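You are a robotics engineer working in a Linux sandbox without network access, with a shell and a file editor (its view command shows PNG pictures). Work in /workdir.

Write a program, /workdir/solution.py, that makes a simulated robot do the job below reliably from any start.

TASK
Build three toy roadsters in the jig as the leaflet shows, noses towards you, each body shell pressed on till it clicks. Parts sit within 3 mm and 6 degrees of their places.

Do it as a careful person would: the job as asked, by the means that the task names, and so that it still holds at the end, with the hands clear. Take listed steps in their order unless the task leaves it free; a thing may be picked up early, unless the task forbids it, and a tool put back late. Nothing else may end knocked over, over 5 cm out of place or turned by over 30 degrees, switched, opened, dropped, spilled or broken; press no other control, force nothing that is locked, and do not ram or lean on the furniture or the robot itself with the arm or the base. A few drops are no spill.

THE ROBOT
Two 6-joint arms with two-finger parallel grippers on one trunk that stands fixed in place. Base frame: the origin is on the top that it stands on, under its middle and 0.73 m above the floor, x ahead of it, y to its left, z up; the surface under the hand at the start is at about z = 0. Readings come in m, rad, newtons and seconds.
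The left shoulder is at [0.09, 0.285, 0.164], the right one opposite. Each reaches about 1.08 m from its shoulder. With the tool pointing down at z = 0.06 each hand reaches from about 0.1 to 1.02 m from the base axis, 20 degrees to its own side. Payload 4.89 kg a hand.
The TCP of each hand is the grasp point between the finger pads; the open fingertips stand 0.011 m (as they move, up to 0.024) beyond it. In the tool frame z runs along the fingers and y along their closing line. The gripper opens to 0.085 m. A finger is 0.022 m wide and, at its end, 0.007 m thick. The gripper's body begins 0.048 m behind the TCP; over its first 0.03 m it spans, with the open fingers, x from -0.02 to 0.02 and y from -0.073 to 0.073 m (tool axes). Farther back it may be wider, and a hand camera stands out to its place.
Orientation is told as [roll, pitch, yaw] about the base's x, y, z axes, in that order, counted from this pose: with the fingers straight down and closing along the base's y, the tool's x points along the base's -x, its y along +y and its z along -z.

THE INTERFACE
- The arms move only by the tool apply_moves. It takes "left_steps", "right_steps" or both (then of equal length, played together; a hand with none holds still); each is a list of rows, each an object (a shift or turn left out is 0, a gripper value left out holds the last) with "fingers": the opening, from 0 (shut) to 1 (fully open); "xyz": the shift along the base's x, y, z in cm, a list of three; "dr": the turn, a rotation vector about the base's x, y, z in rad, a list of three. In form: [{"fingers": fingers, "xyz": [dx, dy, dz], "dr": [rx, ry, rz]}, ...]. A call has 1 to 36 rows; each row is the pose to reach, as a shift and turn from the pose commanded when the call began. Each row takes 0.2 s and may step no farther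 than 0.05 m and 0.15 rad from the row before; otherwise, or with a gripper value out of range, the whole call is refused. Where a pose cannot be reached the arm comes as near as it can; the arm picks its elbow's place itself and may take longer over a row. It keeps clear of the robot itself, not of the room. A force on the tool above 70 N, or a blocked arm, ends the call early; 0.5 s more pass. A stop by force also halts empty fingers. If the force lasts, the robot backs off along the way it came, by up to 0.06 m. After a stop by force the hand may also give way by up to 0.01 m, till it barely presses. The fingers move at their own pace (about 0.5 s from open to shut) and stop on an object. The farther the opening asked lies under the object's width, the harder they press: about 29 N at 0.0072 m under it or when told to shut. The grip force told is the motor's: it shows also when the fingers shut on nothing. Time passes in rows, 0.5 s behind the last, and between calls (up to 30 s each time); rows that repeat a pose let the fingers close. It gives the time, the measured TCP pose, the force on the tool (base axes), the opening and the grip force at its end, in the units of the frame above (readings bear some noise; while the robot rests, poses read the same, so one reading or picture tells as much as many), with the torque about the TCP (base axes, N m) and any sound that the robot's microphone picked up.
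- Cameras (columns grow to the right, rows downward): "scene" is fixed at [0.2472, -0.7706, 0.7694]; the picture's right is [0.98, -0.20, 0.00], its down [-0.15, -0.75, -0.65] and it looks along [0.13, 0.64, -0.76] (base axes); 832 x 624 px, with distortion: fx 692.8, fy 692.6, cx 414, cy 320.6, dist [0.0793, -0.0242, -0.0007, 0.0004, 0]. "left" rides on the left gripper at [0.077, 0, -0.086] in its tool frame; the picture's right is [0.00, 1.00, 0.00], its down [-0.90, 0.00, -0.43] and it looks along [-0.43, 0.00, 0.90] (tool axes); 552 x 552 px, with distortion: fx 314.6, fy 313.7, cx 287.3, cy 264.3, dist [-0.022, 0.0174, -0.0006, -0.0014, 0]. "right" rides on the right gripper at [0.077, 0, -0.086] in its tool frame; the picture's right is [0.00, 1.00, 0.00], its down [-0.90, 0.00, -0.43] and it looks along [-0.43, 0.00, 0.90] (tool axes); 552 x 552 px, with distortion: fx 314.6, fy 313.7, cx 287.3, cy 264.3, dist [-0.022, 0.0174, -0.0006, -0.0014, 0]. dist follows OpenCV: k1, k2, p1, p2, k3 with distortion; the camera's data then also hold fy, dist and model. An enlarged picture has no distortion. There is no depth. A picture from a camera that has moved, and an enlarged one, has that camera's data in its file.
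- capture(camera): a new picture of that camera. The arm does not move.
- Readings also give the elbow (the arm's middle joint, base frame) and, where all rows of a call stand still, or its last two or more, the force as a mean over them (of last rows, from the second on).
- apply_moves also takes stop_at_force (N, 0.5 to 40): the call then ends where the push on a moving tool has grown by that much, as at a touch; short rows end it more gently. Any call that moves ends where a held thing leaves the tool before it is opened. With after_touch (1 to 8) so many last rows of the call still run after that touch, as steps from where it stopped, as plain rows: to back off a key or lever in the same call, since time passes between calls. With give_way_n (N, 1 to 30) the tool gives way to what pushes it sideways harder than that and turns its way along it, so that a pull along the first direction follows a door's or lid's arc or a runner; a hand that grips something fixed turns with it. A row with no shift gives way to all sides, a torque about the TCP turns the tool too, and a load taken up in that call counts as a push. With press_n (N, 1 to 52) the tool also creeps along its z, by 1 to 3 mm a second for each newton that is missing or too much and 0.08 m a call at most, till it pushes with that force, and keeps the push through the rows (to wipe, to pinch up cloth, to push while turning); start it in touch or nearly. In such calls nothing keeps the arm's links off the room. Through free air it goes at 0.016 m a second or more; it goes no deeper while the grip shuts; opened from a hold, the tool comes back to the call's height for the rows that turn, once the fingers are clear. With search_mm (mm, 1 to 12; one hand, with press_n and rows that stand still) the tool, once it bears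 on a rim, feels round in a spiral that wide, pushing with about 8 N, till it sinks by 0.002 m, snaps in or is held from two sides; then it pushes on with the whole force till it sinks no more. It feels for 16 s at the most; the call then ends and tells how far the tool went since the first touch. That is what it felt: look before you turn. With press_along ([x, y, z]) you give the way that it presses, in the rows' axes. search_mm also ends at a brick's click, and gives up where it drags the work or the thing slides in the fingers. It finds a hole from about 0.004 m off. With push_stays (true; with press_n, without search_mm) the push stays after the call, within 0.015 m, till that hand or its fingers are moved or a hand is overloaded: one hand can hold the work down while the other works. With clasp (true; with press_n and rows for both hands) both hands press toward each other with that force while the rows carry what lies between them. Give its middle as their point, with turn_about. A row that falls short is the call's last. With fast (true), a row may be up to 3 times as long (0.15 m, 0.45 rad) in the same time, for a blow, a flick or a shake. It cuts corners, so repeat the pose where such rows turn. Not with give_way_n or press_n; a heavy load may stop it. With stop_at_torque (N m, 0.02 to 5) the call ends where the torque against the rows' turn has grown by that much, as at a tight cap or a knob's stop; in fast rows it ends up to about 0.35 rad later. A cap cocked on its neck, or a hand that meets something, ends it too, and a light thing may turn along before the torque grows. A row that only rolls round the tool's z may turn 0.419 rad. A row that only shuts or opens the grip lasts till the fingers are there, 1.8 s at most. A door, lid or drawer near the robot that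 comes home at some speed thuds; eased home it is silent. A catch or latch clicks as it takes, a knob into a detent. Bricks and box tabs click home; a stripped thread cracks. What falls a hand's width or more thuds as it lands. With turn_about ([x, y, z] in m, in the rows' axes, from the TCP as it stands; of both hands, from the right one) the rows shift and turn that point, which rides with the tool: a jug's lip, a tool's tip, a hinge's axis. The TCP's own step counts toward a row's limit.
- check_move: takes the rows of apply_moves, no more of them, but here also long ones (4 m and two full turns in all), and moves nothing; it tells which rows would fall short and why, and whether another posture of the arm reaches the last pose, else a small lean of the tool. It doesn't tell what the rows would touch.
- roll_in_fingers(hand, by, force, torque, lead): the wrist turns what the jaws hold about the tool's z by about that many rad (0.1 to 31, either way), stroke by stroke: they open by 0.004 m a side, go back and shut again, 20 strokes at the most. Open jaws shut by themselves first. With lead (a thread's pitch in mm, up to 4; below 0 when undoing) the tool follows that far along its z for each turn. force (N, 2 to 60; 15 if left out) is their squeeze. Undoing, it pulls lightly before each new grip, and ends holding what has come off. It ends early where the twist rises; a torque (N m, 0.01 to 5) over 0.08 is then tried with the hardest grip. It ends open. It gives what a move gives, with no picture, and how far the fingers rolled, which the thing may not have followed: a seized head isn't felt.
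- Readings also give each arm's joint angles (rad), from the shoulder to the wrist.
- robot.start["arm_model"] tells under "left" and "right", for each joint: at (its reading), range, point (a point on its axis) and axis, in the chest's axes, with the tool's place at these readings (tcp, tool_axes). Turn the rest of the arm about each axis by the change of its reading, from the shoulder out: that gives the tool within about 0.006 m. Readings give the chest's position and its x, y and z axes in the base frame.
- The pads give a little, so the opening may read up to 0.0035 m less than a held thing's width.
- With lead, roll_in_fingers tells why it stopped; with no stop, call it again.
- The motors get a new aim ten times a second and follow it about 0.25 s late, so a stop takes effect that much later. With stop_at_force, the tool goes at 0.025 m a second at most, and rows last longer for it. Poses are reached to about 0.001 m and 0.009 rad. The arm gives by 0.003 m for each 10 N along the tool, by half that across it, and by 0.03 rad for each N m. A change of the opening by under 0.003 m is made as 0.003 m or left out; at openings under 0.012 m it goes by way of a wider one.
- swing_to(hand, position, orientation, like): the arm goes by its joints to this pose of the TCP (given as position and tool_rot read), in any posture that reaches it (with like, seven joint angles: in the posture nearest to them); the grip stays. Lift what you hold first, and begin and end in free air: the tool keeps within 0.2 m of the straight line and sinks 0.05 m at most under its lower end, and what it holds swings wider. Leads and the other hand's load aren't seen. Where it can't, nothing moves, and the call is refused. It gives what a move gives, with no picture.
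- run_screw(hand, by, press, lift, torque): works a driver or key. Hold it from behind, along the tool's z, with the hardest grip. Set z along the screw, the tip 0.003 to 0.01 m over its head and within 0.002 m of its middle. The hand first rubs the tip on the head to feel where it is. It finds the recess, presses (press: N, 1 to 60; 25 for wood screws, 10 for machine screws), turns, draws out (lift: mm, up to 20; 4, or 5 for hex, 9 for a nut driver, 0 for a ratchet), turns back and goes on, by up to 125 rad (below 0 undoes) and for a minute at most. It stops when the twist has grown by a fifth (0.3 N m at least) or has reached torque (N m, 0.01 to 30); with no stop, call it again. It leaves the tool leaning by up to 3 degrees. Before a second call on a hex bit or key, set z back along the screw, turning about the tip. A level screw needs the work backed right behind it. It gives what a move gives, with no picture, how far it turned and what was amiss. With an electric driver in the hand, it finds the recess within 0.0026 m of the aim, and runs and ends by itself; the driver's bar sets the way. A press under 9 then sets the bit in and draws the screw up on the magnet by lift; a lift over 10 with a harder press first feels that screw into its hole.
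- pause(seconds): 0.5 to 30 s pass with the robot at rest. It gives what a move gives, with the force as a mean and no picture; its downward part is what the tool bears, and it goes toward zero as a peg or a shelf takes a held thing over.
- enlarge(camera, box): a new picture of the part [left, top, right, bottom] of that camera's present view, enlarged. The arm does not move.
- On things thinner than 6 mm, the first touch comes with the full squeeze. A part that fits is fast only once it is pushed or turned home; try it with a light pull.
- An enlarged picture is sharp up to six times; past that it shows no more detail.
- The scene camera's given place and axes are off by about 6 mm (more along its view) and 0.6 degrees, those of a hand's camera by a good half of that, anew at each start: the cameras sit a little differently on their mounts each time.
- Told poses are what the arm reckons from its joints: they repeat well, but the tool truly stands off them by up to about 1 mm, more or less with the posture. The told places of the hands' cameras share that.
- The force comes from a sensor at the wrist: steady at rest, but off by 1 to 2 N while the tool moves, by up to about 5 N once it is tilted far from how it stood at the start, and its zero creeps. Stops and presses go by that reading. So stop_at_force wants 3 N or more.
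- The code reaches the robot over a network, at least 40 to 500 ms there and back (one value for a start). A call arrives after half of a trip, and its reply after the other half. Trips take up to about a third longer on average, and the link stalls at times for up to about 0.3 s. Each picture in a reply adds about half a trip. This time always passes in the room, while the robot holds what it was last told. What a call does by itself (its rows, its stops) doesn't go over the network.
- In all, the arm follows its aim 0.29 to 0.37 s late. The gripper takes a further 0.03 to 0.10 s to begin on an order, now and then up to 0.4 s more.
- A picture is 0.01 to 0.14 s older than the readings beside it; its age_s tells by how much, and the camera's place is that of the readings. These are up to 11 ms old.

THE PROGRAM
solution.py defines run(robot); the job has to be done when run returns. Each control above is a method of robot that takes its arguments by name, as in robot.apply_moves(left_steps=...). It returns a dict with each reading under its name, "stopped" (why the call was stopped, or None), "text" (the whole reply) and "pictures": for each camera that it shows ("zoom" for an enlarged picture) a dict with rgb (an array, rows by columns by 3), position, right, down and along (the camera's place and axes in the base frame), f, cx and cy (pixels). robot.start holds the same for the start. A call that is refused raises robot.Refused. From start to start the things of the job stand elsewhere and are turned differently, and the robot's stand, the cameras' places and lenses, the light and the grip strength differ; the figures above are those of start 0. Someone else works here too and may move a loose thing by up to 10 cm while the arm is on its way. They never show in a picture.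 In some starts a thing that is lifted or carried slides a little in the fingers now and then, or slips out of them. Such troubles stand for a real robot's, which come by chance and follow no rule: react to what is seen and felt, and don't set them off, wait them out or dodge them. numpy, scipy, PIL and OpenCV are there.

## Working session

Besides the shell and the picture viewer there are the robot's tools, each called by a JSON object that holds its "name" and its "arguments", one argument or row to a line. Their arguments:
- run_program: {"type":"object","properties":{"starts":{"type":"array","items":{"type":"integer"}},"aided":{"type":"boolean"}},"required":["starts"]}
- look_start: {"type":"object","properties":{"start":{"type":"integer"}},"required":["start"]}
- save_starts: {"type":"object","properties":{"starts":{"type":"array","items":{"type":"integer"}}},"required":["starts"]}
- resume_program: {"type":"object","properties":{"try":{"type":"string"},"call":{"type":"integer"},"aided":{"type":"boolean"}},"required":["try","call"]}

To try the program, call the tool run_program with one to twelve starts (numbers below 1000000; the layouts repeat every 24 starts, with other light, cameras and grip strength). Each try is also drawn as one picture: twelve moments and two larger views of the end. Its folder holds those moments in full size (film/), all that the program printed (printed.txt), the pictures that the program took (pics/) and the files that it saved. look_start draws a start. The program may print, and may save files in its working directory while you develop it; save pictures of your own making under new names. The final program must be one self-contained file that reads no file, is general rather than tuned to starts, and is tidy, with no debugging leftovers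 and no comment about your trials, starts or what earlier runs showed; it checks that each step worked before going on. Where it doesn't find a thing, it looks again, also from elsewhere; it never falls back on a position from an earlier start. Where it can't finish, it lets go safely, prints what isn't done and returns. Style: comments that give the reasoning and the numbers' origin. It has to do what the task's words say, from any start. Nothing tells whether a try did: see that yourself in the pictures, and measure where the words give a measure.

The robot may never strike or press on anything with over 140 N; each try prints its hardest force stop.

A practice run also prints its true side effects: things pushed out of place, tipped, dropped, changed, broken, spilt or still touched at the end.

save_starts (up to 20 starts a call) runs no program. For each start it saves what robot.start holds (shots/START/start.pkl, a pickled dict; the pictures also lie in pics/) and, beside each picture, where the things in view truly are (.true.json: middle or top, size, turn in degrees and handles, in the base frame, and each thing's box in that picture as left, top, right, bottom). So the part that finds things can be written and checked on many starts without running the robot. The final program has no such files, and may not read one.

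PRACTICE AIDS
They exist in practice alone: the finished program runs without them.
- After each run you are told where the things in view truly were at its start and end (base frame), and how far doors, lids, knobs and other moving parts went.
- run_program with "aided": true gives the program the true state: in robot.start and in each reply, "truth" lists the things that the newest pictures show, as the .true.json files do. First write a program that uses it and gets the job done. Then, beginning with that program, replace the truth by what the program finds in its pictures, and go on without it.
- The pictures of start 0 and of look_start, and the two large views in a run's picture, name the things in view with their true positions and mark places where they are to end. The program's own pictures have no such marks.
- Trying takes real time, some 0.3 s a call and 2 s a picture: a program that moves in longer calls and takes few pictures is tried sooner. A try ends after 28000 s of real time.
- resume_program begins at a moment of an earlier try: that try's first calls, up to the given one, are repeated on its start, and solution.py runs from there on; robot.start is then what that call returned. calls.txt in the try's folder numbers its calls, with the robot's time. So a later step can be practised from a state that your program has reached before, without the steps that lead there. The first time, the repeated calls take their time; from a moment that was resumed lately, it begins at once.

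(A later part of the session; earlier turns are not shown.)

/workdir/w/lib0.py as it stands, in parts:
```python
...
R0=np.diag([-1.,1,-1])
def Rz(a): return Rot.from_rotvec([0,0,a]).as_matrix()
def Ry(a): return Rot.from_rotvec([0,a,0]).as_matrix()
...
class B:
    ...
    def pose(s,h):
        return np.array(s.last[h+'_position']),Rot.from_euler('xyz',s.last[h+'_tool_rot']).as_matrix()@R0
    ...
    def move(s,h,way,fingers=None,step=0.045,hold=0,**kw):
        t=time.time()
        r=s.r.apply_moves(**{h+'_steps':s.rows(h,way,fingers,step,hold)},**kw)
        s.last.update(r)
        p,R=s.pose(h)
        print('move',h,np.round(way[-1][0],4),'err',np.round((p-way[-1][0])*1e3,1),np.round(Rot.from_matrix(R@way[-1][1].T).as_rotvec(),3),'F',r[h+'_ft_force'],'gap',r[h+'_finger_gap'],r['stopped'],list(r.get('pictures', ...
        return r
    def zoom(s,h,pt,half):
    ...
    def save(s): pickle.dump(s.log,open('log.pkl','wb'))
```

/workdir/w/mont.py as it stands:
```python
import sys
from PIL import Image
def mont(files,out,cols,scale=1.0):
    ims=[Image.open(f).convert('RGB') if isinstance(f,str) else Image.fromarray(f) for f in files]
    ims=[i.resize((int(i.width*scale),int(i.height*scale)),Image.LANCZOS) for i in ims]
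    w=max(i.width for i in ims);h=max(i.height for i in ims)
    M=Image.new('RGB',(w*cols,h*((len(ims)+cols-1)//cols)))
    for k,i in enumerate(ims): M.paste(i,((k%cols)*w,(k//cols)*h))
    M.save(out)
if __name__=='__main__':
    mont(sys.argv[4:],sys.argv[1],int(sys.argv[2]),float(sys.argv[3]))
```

{"name": "run_program", "arguments": {
  "starts": [7],
  "aided": true
}}

```text
start 7: the program ran to its end; ended at 78 s after 57 calls; force stops 0; side effects: none; picture: runs/004_start7/film.png
truly, at the start (base frame, m): roadster chassis middle [0.127, 0.159, 0.007], turned -66.0 degrees; wheel axle middle [0.421, 0.281, 0.013], turned 33.0 degrees; wheel axle middle [0.439, 0.254, 0.013], turned 33.0 degrees; seat tub middle [0.323, -0.258, 0.013], turned 2.0 degrees; roadster chassis middle [0.316, 0.247, 0.007], turned -87.0 degrees; wheel axle middle [0.456, 0.228, 0.013], turned 33.0 degrees; wheel axle middle [0.474, 0.201, 0.013], turned 33.0 degrees; seat tub middle [0.362, -0.354, 0.013], turned 8.0 degrees; roadster chassis middle [0.2, 0.319, 0.007], turned -90.0 degrees; wheel axle middle [0.491, 0.174, 0.013], turned 33.0 degrees; wheel axle middle [0.509, 0.147, 0.013], turned 33.0 degrees; seat tub middle [0.361, -0.456, 0.013], turned -99.0 degrees; body shell middle [0.22, -0.216, 0.015], turned -99.0 degrees; body shell middle [0.201, -0.297, 0.015], turned -81.0 degrees; roadster leaflet middle [0.574, -0.336, 0.133], turned -75.0 degrees; axle rack middle [0.465, 0.215, 0.004], turned -57.0 degrees
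truly, at the end (base frame, m): roadster chassis middle [0.127, 0.159, 0.007], turned -66.0 degrees; wheel axle middle [0.421, 0.281, 0.013], turned 33.0 degrees; wheel axle middle [0.439, 0.254, 0.013], turned 33.0 degrees; seat tub middle [0.323, -0.258, 0.013], turned 2.0 degrees; roadster chassis middle [0.316, 0.247, 0.007], turned -87.0 degrees; wheel axle middle [0.456, 0.228, 0.013], turned 33.0 degrees; wheel axle middle [0.474, 0.201, 0.013], turned 33.0 degrees; seat tub middle [0.362, -0.354, 0.013], turned 8.0 degrees; roadster chassis middle [0.2, 0.319, 0.007], turned -90.0 degrees; wheel axle middle [0.491, 0.174, 0.013], turned 33.0 degrees; wheel axle middle [0.509, 0.147, 0.013], turned 33.0 degrees; seat tub middle [0.361, -0.456, 0.013], turned -99.0 degrees; body shell middle [0.22, -0.216, 0.015], turned -99.0 degrees; body shell middle [0.201, -0.297, 0.015], turned -81.0 degrees; roadster leaflet middle [0.574, -0.336, 0.133], turned -75.0 degrees
.4, 0.3, 1.2] gap 0.0852 None [] t 49.1 1.9
  zoom cam in tool [ 0.076  -0.0012 -0.0863] [-4.308e-01  8.000e-04  9.025e-01] (552, 552, 3) 696.4
move left [0.3  0.   0.15] err [-1.   0.3  0.3] [-0.003 -0.001 -0.004] F [0.6, 1.0, 0.7] gap 0.0852 None [] t 51.7 2.4
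move left [ 0.323 -0.258  0.073] err [ 0.5 -0.3  0.1] [ 0.002 -0.002  0.005] F [0.2, 0.8, 1.4] gap 0.0852 None [] t 54.2 2.4
  zoom cam in tool [ 0.0771 -0.0012 -0.0859] [-4.304e-01  3.000e-04  9.026e-01] (552, 552, 3) 693.6
move left [ 0.3528 -0.258   0.0763] err [ 0.1 -0.1 -0.3] [-0.003  0.002 -0.004] F [-0.9, 1.0, 0.6] gap 0.0852 None [] t 56.2 1.9
  zoom cam in tool [ 0.077  -0.0011 -0.0855] [-4.301e-01 -2.000e-04  9.028e-01] (552, 552, 3) 732.5
move left [ 0.323 -0.258  0.073] err [-0.5  0.2 -0.2] [-0.001 -0.002  0.003] F [0.3, 0.5, 0.5] gap 0.0852 None [] t 59.9 3.2
  zoom cam in tool [ 0.0756  0.0001 -0.0857] [-0.4313 -0.0011  0.9021] (552, 552, 3) 693.6
move left [ 0.323  -0.2128  0.079 ] err [ 0.6 -0.4  0.3] [-0.004  0.002 -0.004] F [-0.3, -0.5, 1.6] gap 0.0852 None [] t 62.2 2.0
  zoom cam in tool [ 0.0756 -0.0003 -0.0853] [-0.4288  0.0011  0.9034] (552, 552, 3) 772.2
move left [ 0.3022 -0.2404  0.0775] err [-0.7  0.2 -0.1] [ 0.001  0.002 -0.002] F [0.2, -1.0, 0.8] gap 0.0852 None [] t 64.9 2.4
  zoom cam in tool [ 0.0764 -0.0013 -0.0855] [-4.290e-01  5.000e-04  9.033e-01] (552, 552, 3) 735.4
move left [ 0.22  -0.216  0.075] err [ 0.2  0.2 -0.3] [ 0.003 -0.    -0.   ] F [0.2, 0.5, 0.4] gap 0.0852 None [] t 67.2 2.4
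  zoom cam in tool [ 0.0768 -0.0015 -0.0857] [-0.4309  0.0012  0.9023] (552, 552, 3) 693.6
move left [ 0.2494 -0.2207  0.0783] err [ 0.2 -0.2  0.4] [0.003 0.003 0.001] F [-0.6, 0.8, 0.4] gap 0.0852 None [] t 69.2 1.7
  zoom cam in tool [ 0.0766 -0.0015 -0.0856] [-0.4306  0.001   0.9026] (552, 552, 3) 735.7
move left [ 0.22  -0.216  0.075] err [ 0.2  0.1 -0.3] [-0.001  0.005  0.004] F [0.0, 0.5, 0.8] gap 0.0852 None [] t 72.9 3.1
  zoom cam in tool [ 0.0751 -0.0001 -0.0858] [-4.299e-01 -6.000e-04  9.029e-01] (552, 552, 3) 693.6
move left [ 0.2282 -0.1651  0.0762] err [-0.3  0.2  0.6] [-0.003 -0.003  0.002] F [-1.0, -0.7, 0.5] gap 0.0852 None [] t 75.2 1.9
  zoom cam in tool [ 0.0758 -0.     -0.0848] [-4.293e-01 -8.000e-04  9.032e-01] (552, 552, 3) 772.2
move left [ 0.2401 -0.1976  0.0795] err [ 0.2 -0.5 -0.6] [ 0.005 -0.003 -0.002] F [-0.8, 1.1, 0.8] gap 0.0852 None [] t 77.7 2.1
  zoom cam in tool [ 0.0759  0.0009 -0.0854] [-4.304e-01  5.000e-04  9.027e-01] (552, 552, 3) 732.5
```

```bash
cd /workdir; ls runs/004_start7; head -52 runs/004_start7/printed.txt | cut -c1-900;  P=runs/004_start7/pics; python3 w/mont.py w/a.png 4 0.9 $(ls $P/*zoom*.png | head -12); python3 w/mont.py w/b.png 4 0.9 $(ls $P/*zoom*.png | tail -14)
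```

```text
calls.txt
film
film.png
log.pkl
pics
printed.txt
solution.py
move left [0.42 0.1  0.3 ] err [-0.4  0.3  0.2] [ 0.004 -0.002 -0.002] F [-0.1, 0.6, 0.5] gap 0.0852 None [] t 2.1 2.2
clock: 2.1
left_position: [0.4196, 0.1003, 0.3002]
left_tool_rot: [0.004, -0.002, -0.002]
left_ft_force: [-0.1, 0.6, 0.5]
left_ft_torque: [-0.11, 0.01, 0.0]
left_finger_gap: 0.0852
left_gripper_force: 0.0
left_joint angles: [0.447, -0.065, 0.0, 1.752, 1.689, 1.574, 0.445]
left_elbow: [0.0319, 0.4249, 0.5882]
right_position: [0.592, -0.2747, 0.3289]
right_tool_rot: [0.002, 0.002, 0.002]
right_ft_force: [0.1, 0.2, -0.1]
right_ft_torque: [-0.03, 0.02, 0.0]
right_finger_gap: 0.0852
right_gripper_force: 0.0
right_joint angles: [0.021, 0.103, 0.0, 1.508, 1.609, 1.569, 0.019]
right_elbow: [0.103, -0.4121, 0.587]
left joints allow a turn about the tool's z of: [3.491, -2.618]
chest position: [-0.0001, 0.0002, 0.1642]
chest axes: [[1.0, 0.0, 0.0], [0.0, 1.0, 0.0], [0.0, 0.0, 1.0]]
dict_keys(['stopped', 'text', 'clock', 'left_position', 'left_tool_rot', 'left_ft_force', 'left_ft_torque', 'left_finger_gap', 'left_gripper_force', 'left_joint angles', 'left_elbow', 'right_position', 'right_tool_rot', 'right_ft_force', 'right_ft_torque', 'right_finger_gap', 'right_gripper_force', 'right_joint angles', 'right_elbow', "left joints allow a turn about the tool's z of", 'chest position', 'chest axes', 'truth', 'pictures'])
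taken dict_keys(['stopped', 'text', 'taken', 'truth', 'pictures']) [{'name': 'roadster chassis', 'centre': [0.127, 0.159, 0.007], 'size': [0.036, 0.104, 0.014], 'yaw': -66.0, 'tilt': 0, 'foot_top_z': [0.0, 0.014]}, {'name': 'wheel axle', 'centre': [0.421, 0.281, 0.013], 'size': [0.046, 0.018, 0.018], 'yaw': 33.0, 'tilt': 2, 'foot_top_z': [0.004, 0.022]}, {'name': 'wheel axle', 'centre': [0.439, 0.254, 0.013], 'size': [0.046, 0.018, 0.018], 'yaw': 33.0, 'tilt': 2, 'foot_top_z': [0.004, 0.022]}, {'name': 'seat tub', 'centre': [0.323, -0.258, 0.013], 'size': [0.028, 0.077, 0.026], 'yaw': 2.0, 'tilt': 0, 'foot_top_z': [0.0, 0.026]}, {'name': 'roadster chassis', 'centre': [0.316, 0.247, 0.007], 'size': [0.036, 0.104, 0.014], 'yaw': -87.0, 'tilt': 0, 'foot_top_z': [0.0, 0.014]}, {'name': 'wheel axle', 'centre': [0.456, 0.228, 0.013], 'size': [0.046, 0.018, 0.018], 'yaw': 33.0, 'tilt': 2, 'foot
{'stopped': None, 'text': "left hand would fall short: row 2 (row 2: the arm would meet the robot's body; short by 0.084 m and 0.0 rad; no clear posture reaches the last pose from here; it does with the tool turned by [0.0, 0.524, 0.0] rad about the base axes)", 'left hand would fall short': "row 2 (row 2: the arm would meet the robot's body; short by 0.084 m and 0.0 rad; no clear posture reaches the last pose from here; it does with the tool turned by [0.0, 0.524, 0.0] rad about the base axes)", 'truth': [{'name': 'roadster chassis', 'centre': [0.127, 0.159, 0.007], 'size': [0.036, 0.104, 0.014], 'yaw': -66.0, 'tilt': 0, 'foot_top_z': [0.0, 0.014]}, {'name': 'wheel axle', 'centre': [0.421, 0.281, 0.013], 'size': [0.046, 0.018, 0.018], 'yaw': 33.0, 'tilt': 2, 'foot_top_z': [0.004, 0.022]}, {'name': 'wheel axle', 'centre': [0.439, 0.254, 0.013], 'size': [0.046, 0.018, 0.018], 'yaw': 33.0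,
{'stopped': None, 'text': 'left hand would fall short: row 2 (row 2: joint 3 at its end (1 is at the shoulder); short by 0.086 m and 0.0 rad; no clear posture reaches the last pose from here)', 'left hand would fall short': 'row 2 (row 2: joint 3 at its end (1 is at the shoulder); short by 0.086 m and 0.0 rad; no clear posture reaches the last pose from here)', 'truth': [{'name': 'roadster chassis', 'centre': [0.127, 0.159, 0.007], 'size': [0.036, 0.104, 0.014], 'yaw': -66.0, 'tilt': 0, 'foot_top_z': [0.0, 0.014]}, {'name': 'wheel axle', 'centre': [0.421, 0.281, 0.013], 'size': [0.046, 0.018, 0.018], 'yaw': 33.0, 'tilt': 2, 'foot_top_z': [0.004, 0.022]}, {'name': 'wheel axle', 'centre': [0.439, 0.254, 0.013], 'size': [0.046, 0.018, 0.018], 'yaw': 33.0, 'tilt': 2, 'foot_top_z': [0.004, 0.022]}, {'name': 'seat tub', 'centre': [0.323, -0.258, 0.013], 'size': [0.028, 0.077, 0.026], 'yaw': 2.
move left [ 0.26  -0.035  0.14 ] err [-0.5 -0.2 -0.3] [ 0.005 -0.002 -0.002] F [0.4, 0.4, 0.6] gap 0.0852 None [] t 4.4 1.9
  zoom cam in tool [ 0.0769 -0.0011 -0.0857] [-0.429  -0.0011  0.9033] (552, 552, 3) 445.3
move left [ 0.26  -0.035  0.14 ] err [0.7 0.1 0.1] [-0.003  0.007  0.002] F [0.2, 0.4, 0.2] gap 0.0852 None [] t 7.1 2.4
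  zoom cam in tool [ 0.0754 -0.0011 -0.0858] [-4.290e-01  6.000e-04  9.032e-01] (552, 552, 3) 445.1
move left [ 0.26  -0.035  0.14 ] err [ 0.4 -0.2  0. ] [-0.001 -0.002  0.   ] F [-0.2, 0.5, 0.1] gap 0.0852 None [] t 11.0 3.5
  zoom cam in tool [ 0.0781 -0.0009 -0.0858] [-0.4309  0.0015  0.9024] (552, 552, 3) 445.1
1.41 times; it has an f, cx and cy of its own dict_keys(['stopped', 'text', '1.41 times; it has an f, cx and cy of its own', 'truth', 'pictures'])
move left [0.26 0.04 0.07] err [-0.5  0.   0.1] [0.    0.007 0.   ] F [0.0, 0.5, 0.6] gap 0.0852 None [] t 13.7 2.3
  zoom cam in tool [ 0.0773 -0.0013 -0.0857] [-4.300e-01  5.000e-04  9.028e-01] (552, 552, 3) 696.7
move left [0.26 0.04 0.07] err [ 0.1  0.3 -0.3] [-0.004  0.002  0.001] F [-0.1, 0.1, 0.7] gap 0.0852 None [] t 17.3 2.9
  zoom cam in tool [ 0.0753 -0.0005 -0.0857] [-4.293e-01  6.000e-04  9.032e-01] (552, 552, 3) 693.6
move left [0.26   0.0795 0.0678] err [ 0.4 -0.3  0.4] [-0.002 -0.002  0.002] F [-0.4, -0.8, 1.2] gap 0.0852 None [] t 19.7 2.0
  zoom cam in tool [ 0.0759 -0.001  -0.0849] [-0.4288  0.      0.9034] (552, 552, 3) 732.5
move left [0.2392 0.0576 0.0745] err [-0.6  0.4  0. ] [ 0.003 -0.002  0.002] F [0.2, 0.1, 1.1] gap 0.0852 None [] t 22.4 2.3
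  zoom cam in tool [ 0.0765 -0.0014 -0.0852] [-4.295e-01 -3.000e-04  9.031e-01] (552, 552, 3) 735.4
move left [0.316 0.247 0.067] err [0.2 0.  0. ] [-0.007  0.002 -0.002] F [0.4, 0.0, 0.9] gap 0.0852 None [] t 24.9 2.3
  zoom cam in tool [ 0.0769 -0.0016 -0.0861] [-0.4301  0.0021  0.9027] (552, 552, 3) 693.6
move left [0.3416 0.247  0.0613] err [0.1 0.  0.4] [ 0.005  0.002 -0.003] F [-0.5, 1.1, 0.9] gap 0.0852 None [] t 26.9 1.6
  zoom cam in tool [ 0.0769 -0.0016 -0.0854] [-0.4311  0.001   0.9023] (552, 552, 3) 696.4
move left [0.316 0.247 0.067] err [ 0.  -0.4 -0.3] [-0.005  0.004  0.005] F [-0.3, 0.4, 1.0] gap 0.0852 None [] t 30.6 2.7
  zoom cam in tool [ 0.0754 -0.0005 -0.0859] [-0.4306  0.0017  0.9025] (552, 552, 3) 693.6
move left [0.3134 0.2985 0.0682] err [-0.4  0.3  0.1] [ 0.002 -0.007  0.001] F [0.4, -1.2, 1.0] gap 0.0852 None [] t 32.9 1.7
  zoom cam in tool [ 0.0757 -0.0005 -0.0849] [-4.288e-01 -3.000e-04  9.035e-01] (552, 552, 3) 775.8
move left [0.3332 0.2628 0.0623] err [ 0.3 -0.1 -0.3] [ 0.     0.003 -0.001] F [-0.7, 0.5, 0.7] gap 0.0852 None [] t 35.6 2.0
  zoom cam in tool [ 0.0759  0.0008 -0.0855] [-0.4296  0.0011  0.9031] (552, 552, 3) 693.9
move left [0.456 0.228 0.073] err [-0.3 -0.1 -0.2] [-0.003  0.001  0.007] F [0.1, 0.3, 0.9] gap 0.0852 None [] t 41.2 4.9
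  zoom cam in tool [ 0.078  -0.0008 -0.0859] [-4.305e-01 -5.000e-04  9.026e-01] (552, 552, 3) 696.4
```

View /workdir/w/a.png

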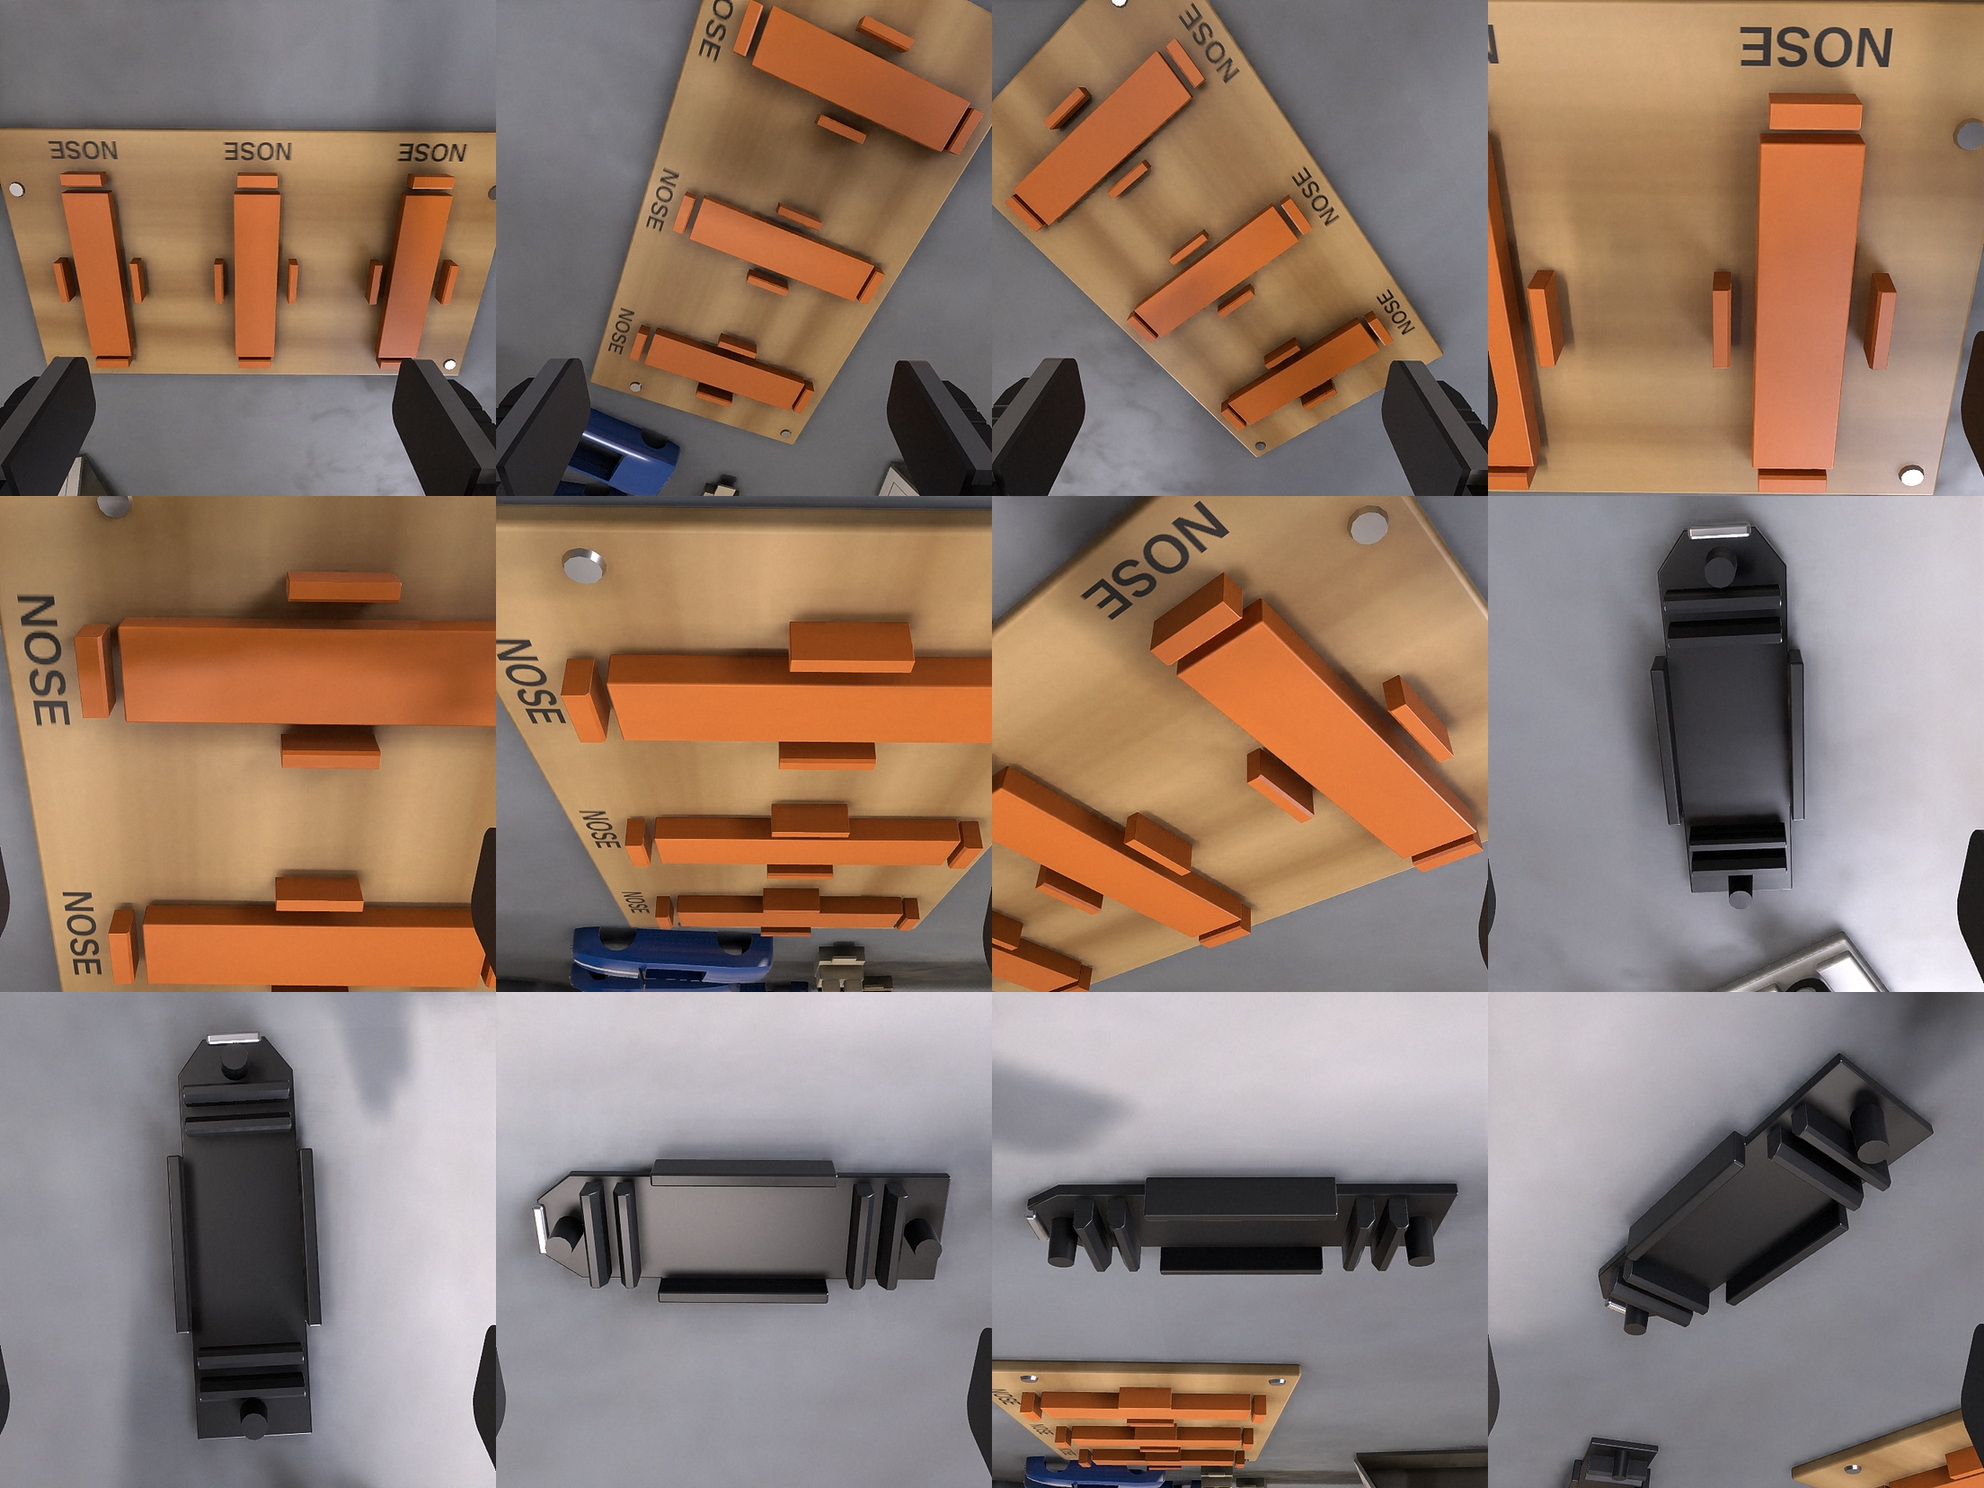

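View /workdir/w/b.png

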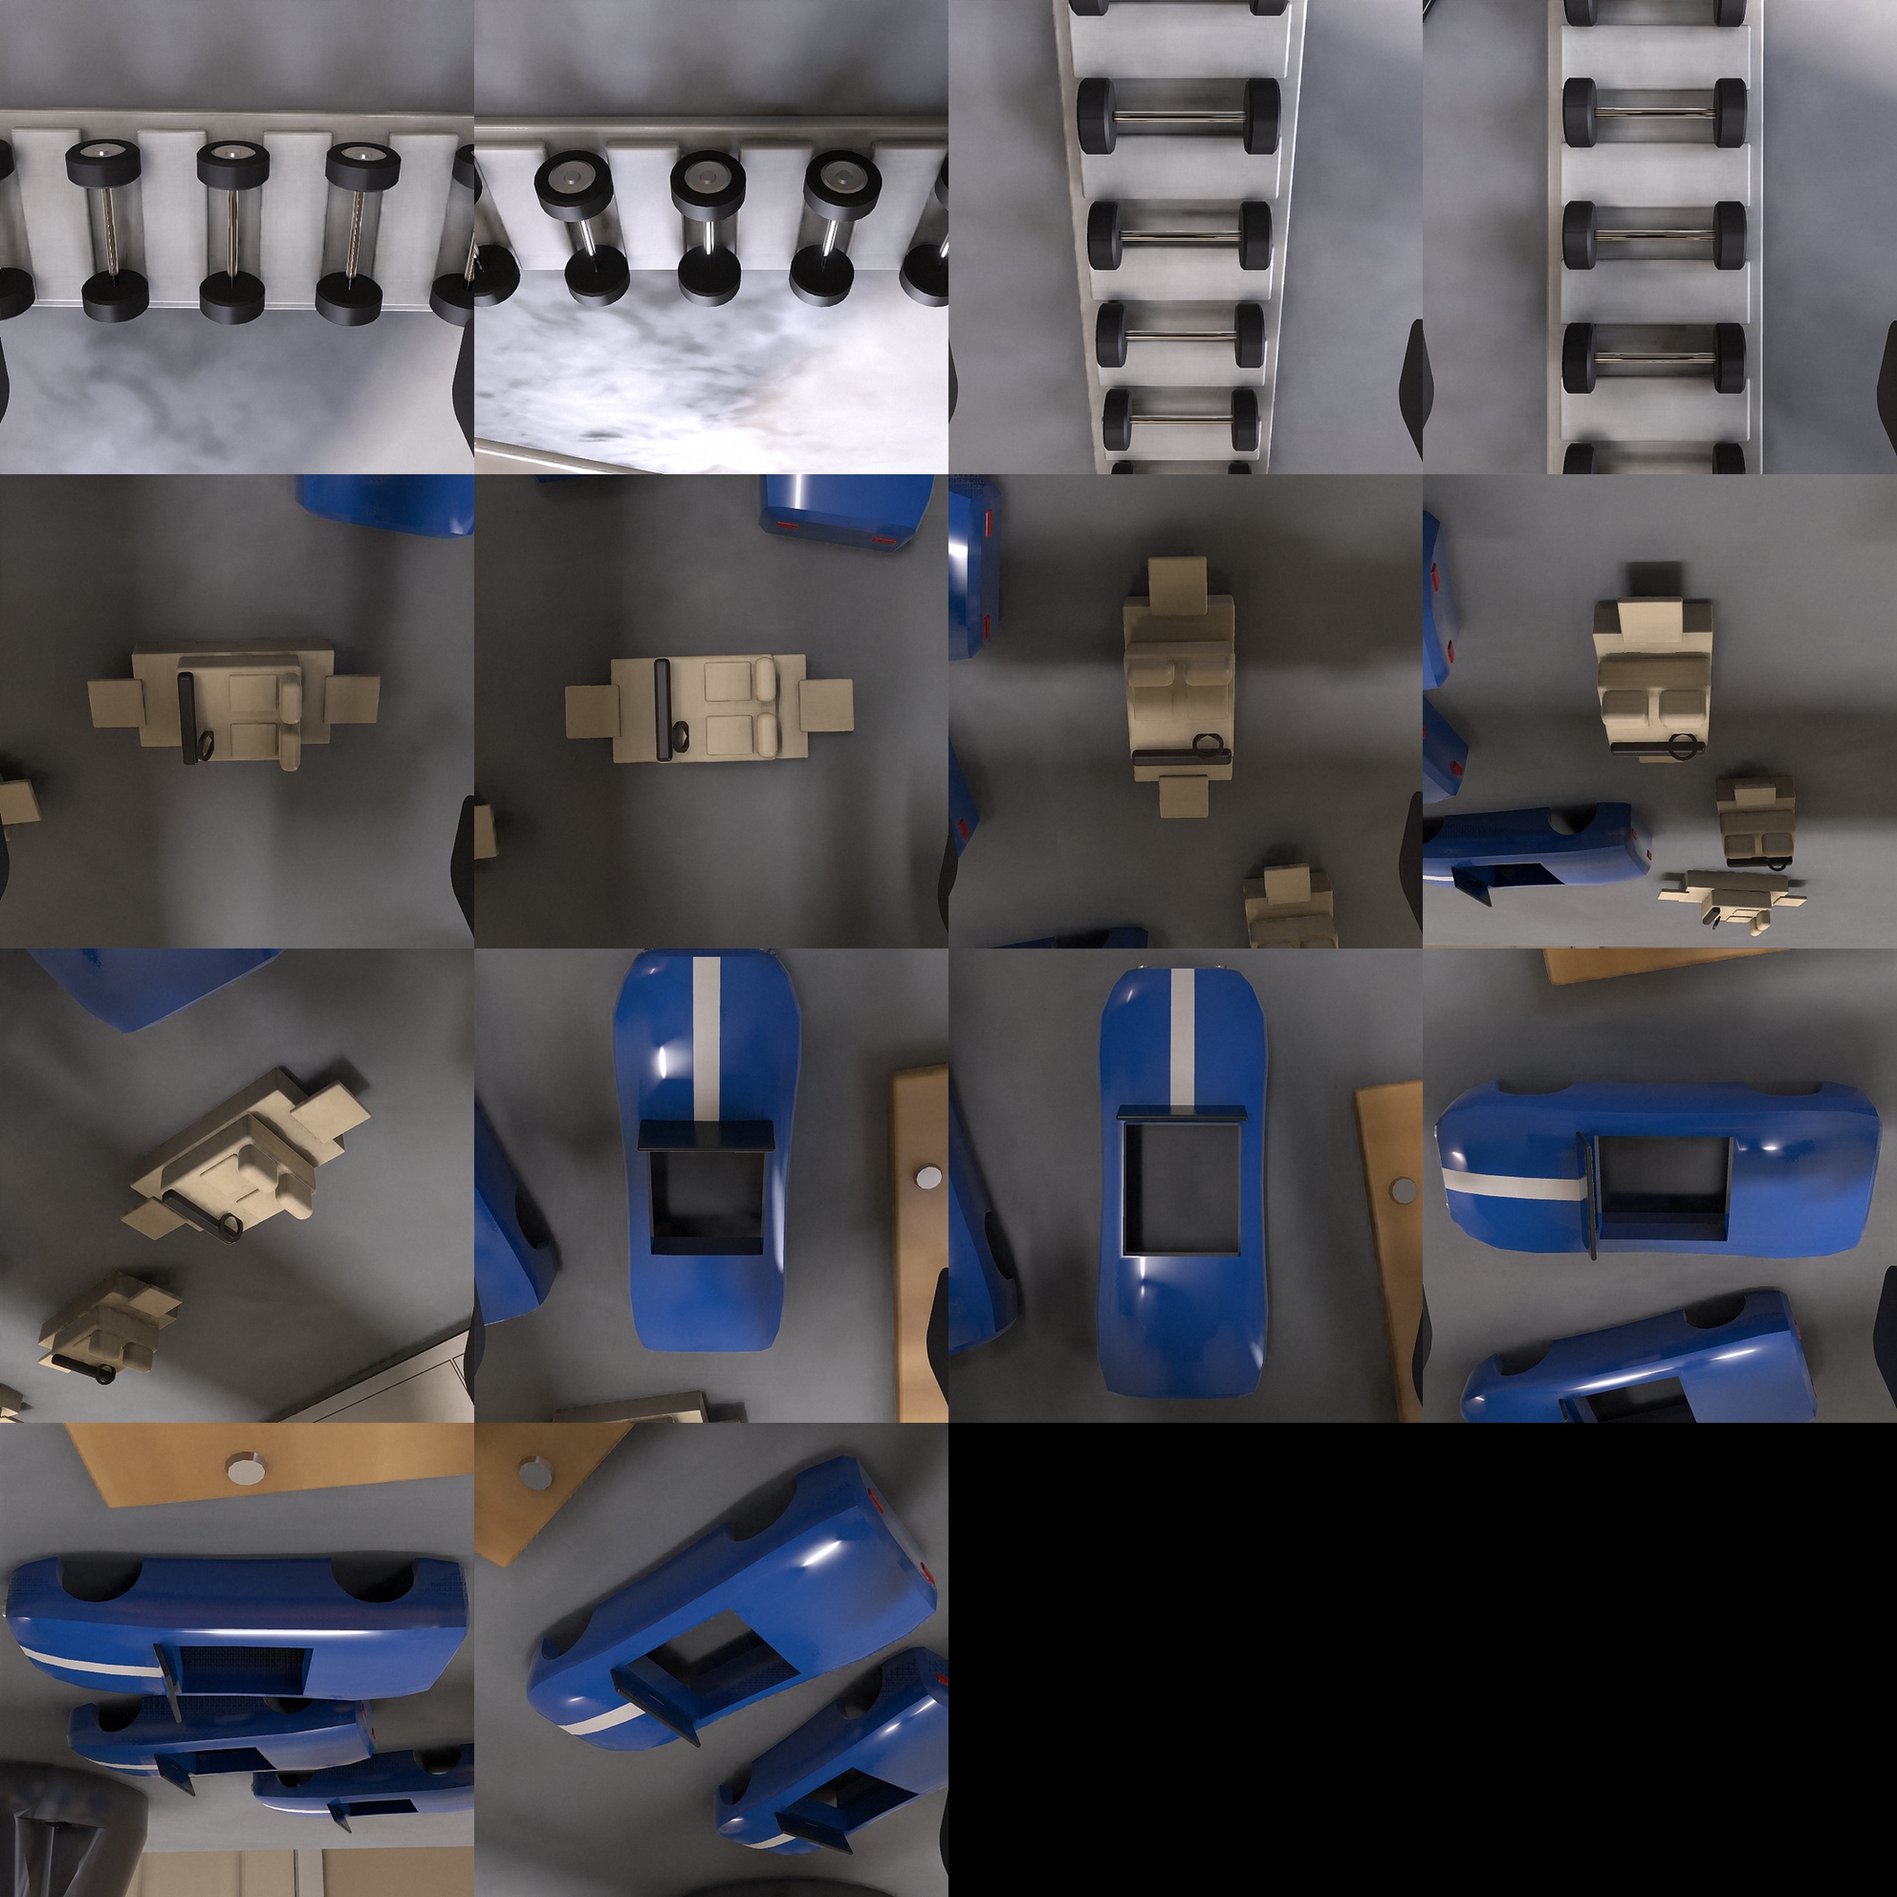

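```bash
cd /workdir; cat w/lib0.py > solution.py; cat >> solution.py <<'E'
def run(robot):
    b=B(robot)
    r=b.move('left',[([0.35,0.1,0.2],R0)])
    def view(h,c,yaw,tilt,d,zs):
        R=Rz(yaw)@Ry(-tilt)@R0
        al=R@np.array([-0.4307,0,0.9025])
        p=np.array(c)-al*d-R@np.array([0.077,0,-0.086])
        p0,_=b.pose(h)
        b.move(h,[(p0+[0,0,0.05],_),(p+[0,0,0.05],R),(p,R)],hold=2)
        for pt,hf in zs: b.zoom(h,pt,hf)
    view('left',[0.26,0.04,0.035],-1.57,1.0,0.17,[([0.27,0.04,0.01],0.07),([0.215,0.045,0.01],0.025),([0.32,0.045,0.01],0.025)])
    view('left',[0.26,0.045,0.035],0,1.0,0.15,[([0.26,0.045,0.01],0.03)])
    c=np.array([0.316,0.247,0.007])
    view('left',c+[0,0,0.03],-1.52,1.0,0.15,[(c,0.06),(c+[-0.033,0,0],0.025),(c+[0.033,0,0],0.025)])
    view('left',c+[0.033,0,0.03],-1.52,1.0,0.15,[(c+[0.033,0,0],0.025)])
    view('left',c+[-0.033,0,0.0],0,-0.44,0.16,[(c+[-0.033,0,0],0.025)])
    b.move('left',[([0.3,0.,0.15],R0)])
    c=np.array([0.361,-0.456,0.013])
    view('left',c+[0,0,0.025],-1.73,0.9,0.16,[(c,0.045)])
    view('left',c,-1.73,0.2,0.19,[(c,0.045)])
    c=np.array([0.323,-0.258,0.013])
    view('left',c+[0,0,0.025],-1.535,1.0,0.16,[(c,0.03)])
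    c=np.array([0.22,-0.216,0.015])
    view('left',c+[0,0,0.025],-1.73,1.0,0.17,[(c,0.07)])
    view('left',c+[0,0,0.025],-0.157,0.95,0.16,[(c,0.045)])
    b.move('left',[([0.3,0.,0.2],R0),([0.45,0.4,0.2],R0)])
    b.save()
    p0,Ra=b.pose('left')
    def chk(p,R):
        t=time.time()
        mid=np.array(p)+[0.1,0,0.0]
        dr=Rot.from_matrix(R@Ra.T).as_rotvec().tolist()
        r=robot.check_move(left_steps=[{'xyz':((mid-p0)*100).tolist(),'dr':dr},{'xyz':((np.array(p)-p0)*100).tolist(),'dr':dr}])
        return r['text'][:200],round(time.time()-t,1)
    for z in (0.015,0.1,0.25):
        for yaw,tilt in ((0,0),(-1.57,0),(1.57,0),(-2.6,0),(0,0.26),(0,0.52),(0,0.78)):
            print('CHK',z,yaw,tilt,chk([0.16,0.42,z],Rz(yaw)@Ry(tilt)@R0))
E
```

```text
(no output)
```

{"name": "run_program", "arguments": {
  "starts": [7],
  "aided": true
}}

```text
start 7: the program ran to its end; ended at 44 s after 48 calls; force stops 0; side effects: none; picture: runs/005_start7/film.png
truly, at the start (base frame, m): roadster chassis middle [0.127, 0.159, 0.007], turned -66.0 degrees; wheel axle middle [0.421, 0.281, 0.013], turned 33.0 degrees; wheel axle middle [0.439, 0.254, 0.013], turned 33.0 degrees; seat tub middle [0.323, -0.258, 0.013], turned 2.0 degrees; roadster chassis middle [0.316, 0.247, 0.007], turned -87.0 degrees; wheel axle middle [0.456, 0.228, 0.013], turned 33.0 degrees; wheel axle middle [0.474, 0.201, 0.013], turned 33.0 degrees; seat tub middle [0.362, -0.354, 0.013], turned 8.0 degrees; roadster chassis middle [0.2, 0.319, 0.007], turned -90.0 degrees; wheel axle middle [0.491, 0.174, 0.013], turned 33.0 degrees; wheel axle middle [0.509, 0.147, 0.013], turned 33.0 degrees; seat tub middle [0.361, -0.456, 0.013], turned -99.0 degrees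; body shell middle [0.22, -0.216, 0.015], turned -99.0 degrees; body shell middle [0.201, -0.297, 0.015], turned -81.0 degrees; roadster leaflet middle [0.574, -0.336, 0.133], turned -75.0 degrees; axle rack middle [0.465, 0.215, 0.004], turned -57.0 degrees
truly, at the end (base frame, m): roadster chassis middle [0.127, 0.159, 0.007], turned -66.0 degrees; wheel axle middle [0.421, 0.281, 0.013], turned 33.0 degrees; wheel axle middle [0.439, 0.254, 0.013], turned 33.0 degrees; seat tub middle [0.323, -0.258, 0.013], turned 2.0 degrees; roadster chassis middle [0.316, 0.247, 0.007], turned -87.0 degrees; wheel axle middle [0.456, 0.228, 0.013], turned 33.0 degrees; wheel axle middle [0.474, 0.201, 0.013], turned 33.0 degrees; seat tub middle [0.362, -0.354, 0.013], turned 8.0 degrees; roadster chassis middle [0.2, 0.319, 0.007], turned -90.0 degrees; wheel axle middle [0.491, 0.174, 0.013], turned 33.0 degrees; wheel axle middle [0.509, 0.147, 0.013], turned 33.0 degrees; body shell middle [0.22, -0.216, 0.015], turned -99.0 degrees; body shell middle [0.201, -0.297, 0.015], turned -81.0 degrees; body shell middle [0.261, -0.384, 0.015], turned -78.0 degrees; roadster leaflet middle [0.574, -0.336, 0.133], turned -75.0 degrees; axle rack middle [0.465, 0.215, 0.004], turned -57.0 degrees
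rt by 0.092 m and 0.0 rad; no clear posture reaches the last pose from here)", 0.3)
CHK 0.1 -1.57 0 ("left hand would fall short: row 2 (row 2: the arm would meet the robot's body; short by 0.094 m and 0.0 rad; no clear posture reaches the last pose from here)", 0.3)
CHK 0.1 1.57 0 ("left hand would fall short: row 2 (row 2: the arm would meet the robot's body; short by 0.091 m and 0.0 rad; no clear posture reaches the last pose from here)", 0.3)
CHK 0.1 -2.6 0 ('left hand would fall short: row 1, 2 (row 1: joint 6 at its end (1 is at the shoulder); short by 0.017 m and 0.192 rad; no clear posture reaches the last pose from here)', 0.3)
CHK 0.1 0 0.26 ("left hand would fall short: row 2 (row 2: the arm would meet the robot's body; short by 0.062 m and 0.0 rad; no clear posture reaches the last pose from here)", 0.3)
CHK 0.1 0 0.52 ("left hand would fall short: row 2 (row 2: the arm would meet the robot's body; short by 0.036 m and 0.0 rad; no clear posture reaches the last pose from here; it does with the tool turned by [0.0, 0.5", 0.2)
CHK 0.1 0 0.78 ("left hand would fall short: row 2 (row 2: the arm would meet the robot's body; short by 0.015 m and 0.0 rad; no clear posture reaches the last pose from here; it does with the tool turned by [0.0, 0.2", 0.3)
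CHK 0.25 0 0 ("left hand would fall short: row 2 (row 2: the arm would meet the robot's body; short by 0.058 m and 0.0 rad; no clear posture reaches the last pose from here; it does with the tool turned by [0.0, 0.5", 0.2)
CHK 0.25 -1.57 0 ("left hand would fall short: row 2 (row 2: the arm would meet the robot's body; short by 0.056 m and 0.0 rad; no clear posture reaches the last pose from here; it does with the tool turned by [0.0, 0.5", 0.3)
CHK 0.25 1.57 0 ("left hand would fall short: row 2 (row 2: the arm would meet the robot's body; short by 0.052 m and 0.0 rad; no clear posture reaches the last pose from here; it does with the tool turned by [0.0, 0.5", 0.3)
CHK 0.25 -2.6 0 ('left hand would fall short: row 1, 2 (row 1: joint 6 at its end (1 is at the shoulder); short by 0.016 m and 0.192 rad; no clear posture reaches the last pose from here; it does with the tool turned b', 0.2)
CHK 0.25 0 0.26 ("left hand would fall short: row 2 (row 2: the arm would meet the robot's body; short by 0.011 m and 0.0 rad; no clear posture reaches the last pose from here; it does with the tool turned by [-0.175, ", 0.2)
CHK 0.25 0 0.52 ('every row is in reach', 0.2)
CHK 0.25 0 0.78 ('every row is in reach', 0.2)
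```

```bash
cd /workdir; R=runs/005_start7; grep -v zoom $R/printed.txt | cut -c1-200 | sed 's/left hand would fall short//'; P=$R/pics; python3 w/mont.py w/a.png 4 0.87 $(ls $P/*zoom*.png)
```

```text
move left [0.35 0.1  0.2 ] err [-0.5  0.4 -0.4] [ 0.004 -0.002 -0.002] F [0.3, 0.6, 0.1] gap 0.0852 None [] t 2.3 2.3
move left [0.26   0.0947 0.0746] err [15.4  1.  71.4] [0.128 0.129 0.238] F [0.0, -2.4, 0.9] gap 0.0852 None [] t 5.9 3.2
move left [0.2251 0.045  0.0721] err [ 43.7  44.1 115.6] [-0.002  0.172 -1.164] F [0.1, -2.2, 0.8] gap 0.0852 None [] t 7.8 1.9
move left [0.3142 0.2818 0.0741] err [-12.3 -51.5  79.9] [0.027 0.032 0.089] F [-0.5, -2.5, 0.5] gap 0.0852 None [] t 10.3 1.8
move left [0.3472 0.2818 0.0741] err [-0.2  0.2 -0.2] [ 0.002 -0.001  0.006] F [-0.7, -1.7, 0.7] gap 0.0852 None [] t 13.3 2.3
move left [0.3152 0.247  0.0564] err [0.2 0.  0.1] [ 0.    -0.006  0.   ] F [-1.5, 1.4, 0.9] gap 0.0852 None [] t 18.4 4.5
move left [0.3  0.   0.15] err [ 0.   0.3 -0.9] [-0.002  0.003  0.   ] F [-0.2, 0.6, 0.3] gap 0.0852 None [] t 20.5 1.8
move left [ 0.3675 -0.4158  0.0806] err [0.1 0.2 0.8] [ 0.003 -0.002 -0.001] F [0.0, -1.2, 0.8] gap 0.0852 None [] t 25.2 4.3
move left [ 0.3644 -0.4346  0.0958] err [-0.   0.3 -0.1] [-0.002  0.002 -0.003] F [-0.7, 0.3, 1.3] gap 0.0852 None [] t 28.3 2.6
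move left [ 0.3214 -0.2133  0.0764] err [ 0.1 -0.4 -0.2] [ 0.003 -0.002  0.006] F [-0.2, -2.2, 0.6] gap 0.0852 None [] t 31.6 2.8
move left [ 0.2287 -0.162   0.0796] err [ 0.  -0.2  0.1] [-0.002  0.002 -0.001] F [-0.4, -1.8, 1.1] gap 0.0852 None [] t 34.3 2.2
move left [ 0.1777 -0.2093  0.0805] err [20.6 18.5 49.8] [-0.023 -0.016 -0.626] F [0.6, -2.5, 0.9] gap 0.0852 None [] t 37.1 2.5
move left [0.45 0.4  0.2 ] err [-0.9  0.3  0.6] [-0.005  0.005 -0.002] F [-0.2, 0.3, 1.2] gap 0.0852 None [] t 41.8 3.5
CHK 0.015 0 0 (": row 1, 2 (row 1: the arm would meet the robot's body; short by 0.046 m and 0.0 rad; no clear posture reaches the last pose from here)", 0.3)
CHK 0.015 -1.57 0 (": row 1, 2 (row 1: the arm would meet the robot's body; short by 0.046 m and 0.262 rad; no clear posture reaches the last pose from here)", 0.3)
CHK 0.015 1.57 0 (": row 1, 2 (row 1: the arm would meet the robot's body; short by 0.044 m and 0.262 rad; no clear posture reaches the last pose from here)", 0.3)
CHK 0.015 -2.6 0 (": row 1, 2 (row 1: the arm would meet the robot's body; short by 0.046 m and 0.454 rad; no clear posture reaches the last pose from here)", 0.4)
CHK 0.015 0 0.26 (": row 2 (row 2: the arm would meet the robot's body; short by 0.084 m and 0.0 rad; no clear posture reaches the last pose from here; it does with the tool 
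CHK 0.015 0 0.52 (": row 2 (row 2: the arm would meet the robot's body; short by 0.021 m and 0.0 rad; no clear posture reaches the last pose from here; it does with the tool 
CHK 0.015 0 0.78 ('every row is in reach', 0.2)
CHK 0.1 0 0 (": row 2 (row 2: the arm would meet the robot's body; short by 0.092 m and 0.0 rad; no clear posture reaches the last pose from here)", 0.3)
CHK 0.1 -1.57 0 (": row 2 (row 2: the arm would meet the robot's body; short by 0.094 m and 0.0 rad; no clear posture reaches the last pose from here)", 0.3)
CHK 0.1 1.57 0 (": row 2 (row 2: the arm would meet the robot's body; short by 0.091 m and 0.0 rad; no clear posture reaches the last pose from here)", 0.3)
CHK 0.1 -2.6 0 (': row 1, 2 (row 1: joint 6 at its end (1 is at the shoulder); short by 0.017 m and 0.192 rad; no clear posture reaches the last pose from here)', 0.3)
CHK 0.1 0 0.26 (": row 2 (row 2: the arm would meet the robot's body; short by 0.062 m and 0.0 rad; no clear posture reaches the last pose from here)", 0.3)
CHK 0.1 0 0.52 (": row 2 (row 2: the arm would meet the robot's body; short by 0.036 m and 0.0 rad; no clear posture reaches the last pose from here; it does with the tool tu
CHK 0.1 0 0.78 (": row 2 (row 2: the arm would meet the robot's body; short by 0.015 m and 0.0 rad; no clear posture reaches the last pose from here; it does with the tool tu
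CHK 0.25 0 0 (": row 2 (row 2: the arm would meet the robot's body; short by 0.058 m and 0.0 rad; no clear posture reaches the last pose from here; it does with the tool turn
CHK 0.25 -1.57 0 (": row 2 (row 2: the arm would meet the robot's body; short by 0.056 m and 0.0 rad; no clear posture reaches the last pose from here; it does with the tool 
CHK 0.25 1.57 0 (": row 2 (row 2: the arm would meet the robot's body; short by 0.052 m and 0.0 rad; no clear posture reaches the last pose from here; it does with the tool t
CHK 0.25 -2.6 0 (': row 1, 2 (row 1: joint 6 at its end (1 is at the shoulder); short by 0.016 m and 0.192 rad; no clear posture reaches the last pose from here; it does with
CHK 0.25 0 0.26 (": row 2 (row 2: the arm would meet the robot's body; short by 0.011 m and 0.0 rad; no clear posture reaches the last pose from here; it does with the tool t
CHK 0.25 0 0.52 ('every row is in reach', 0.2)
CHK 0.25 0 0.78 ('every row is in reach', 0.2)
```

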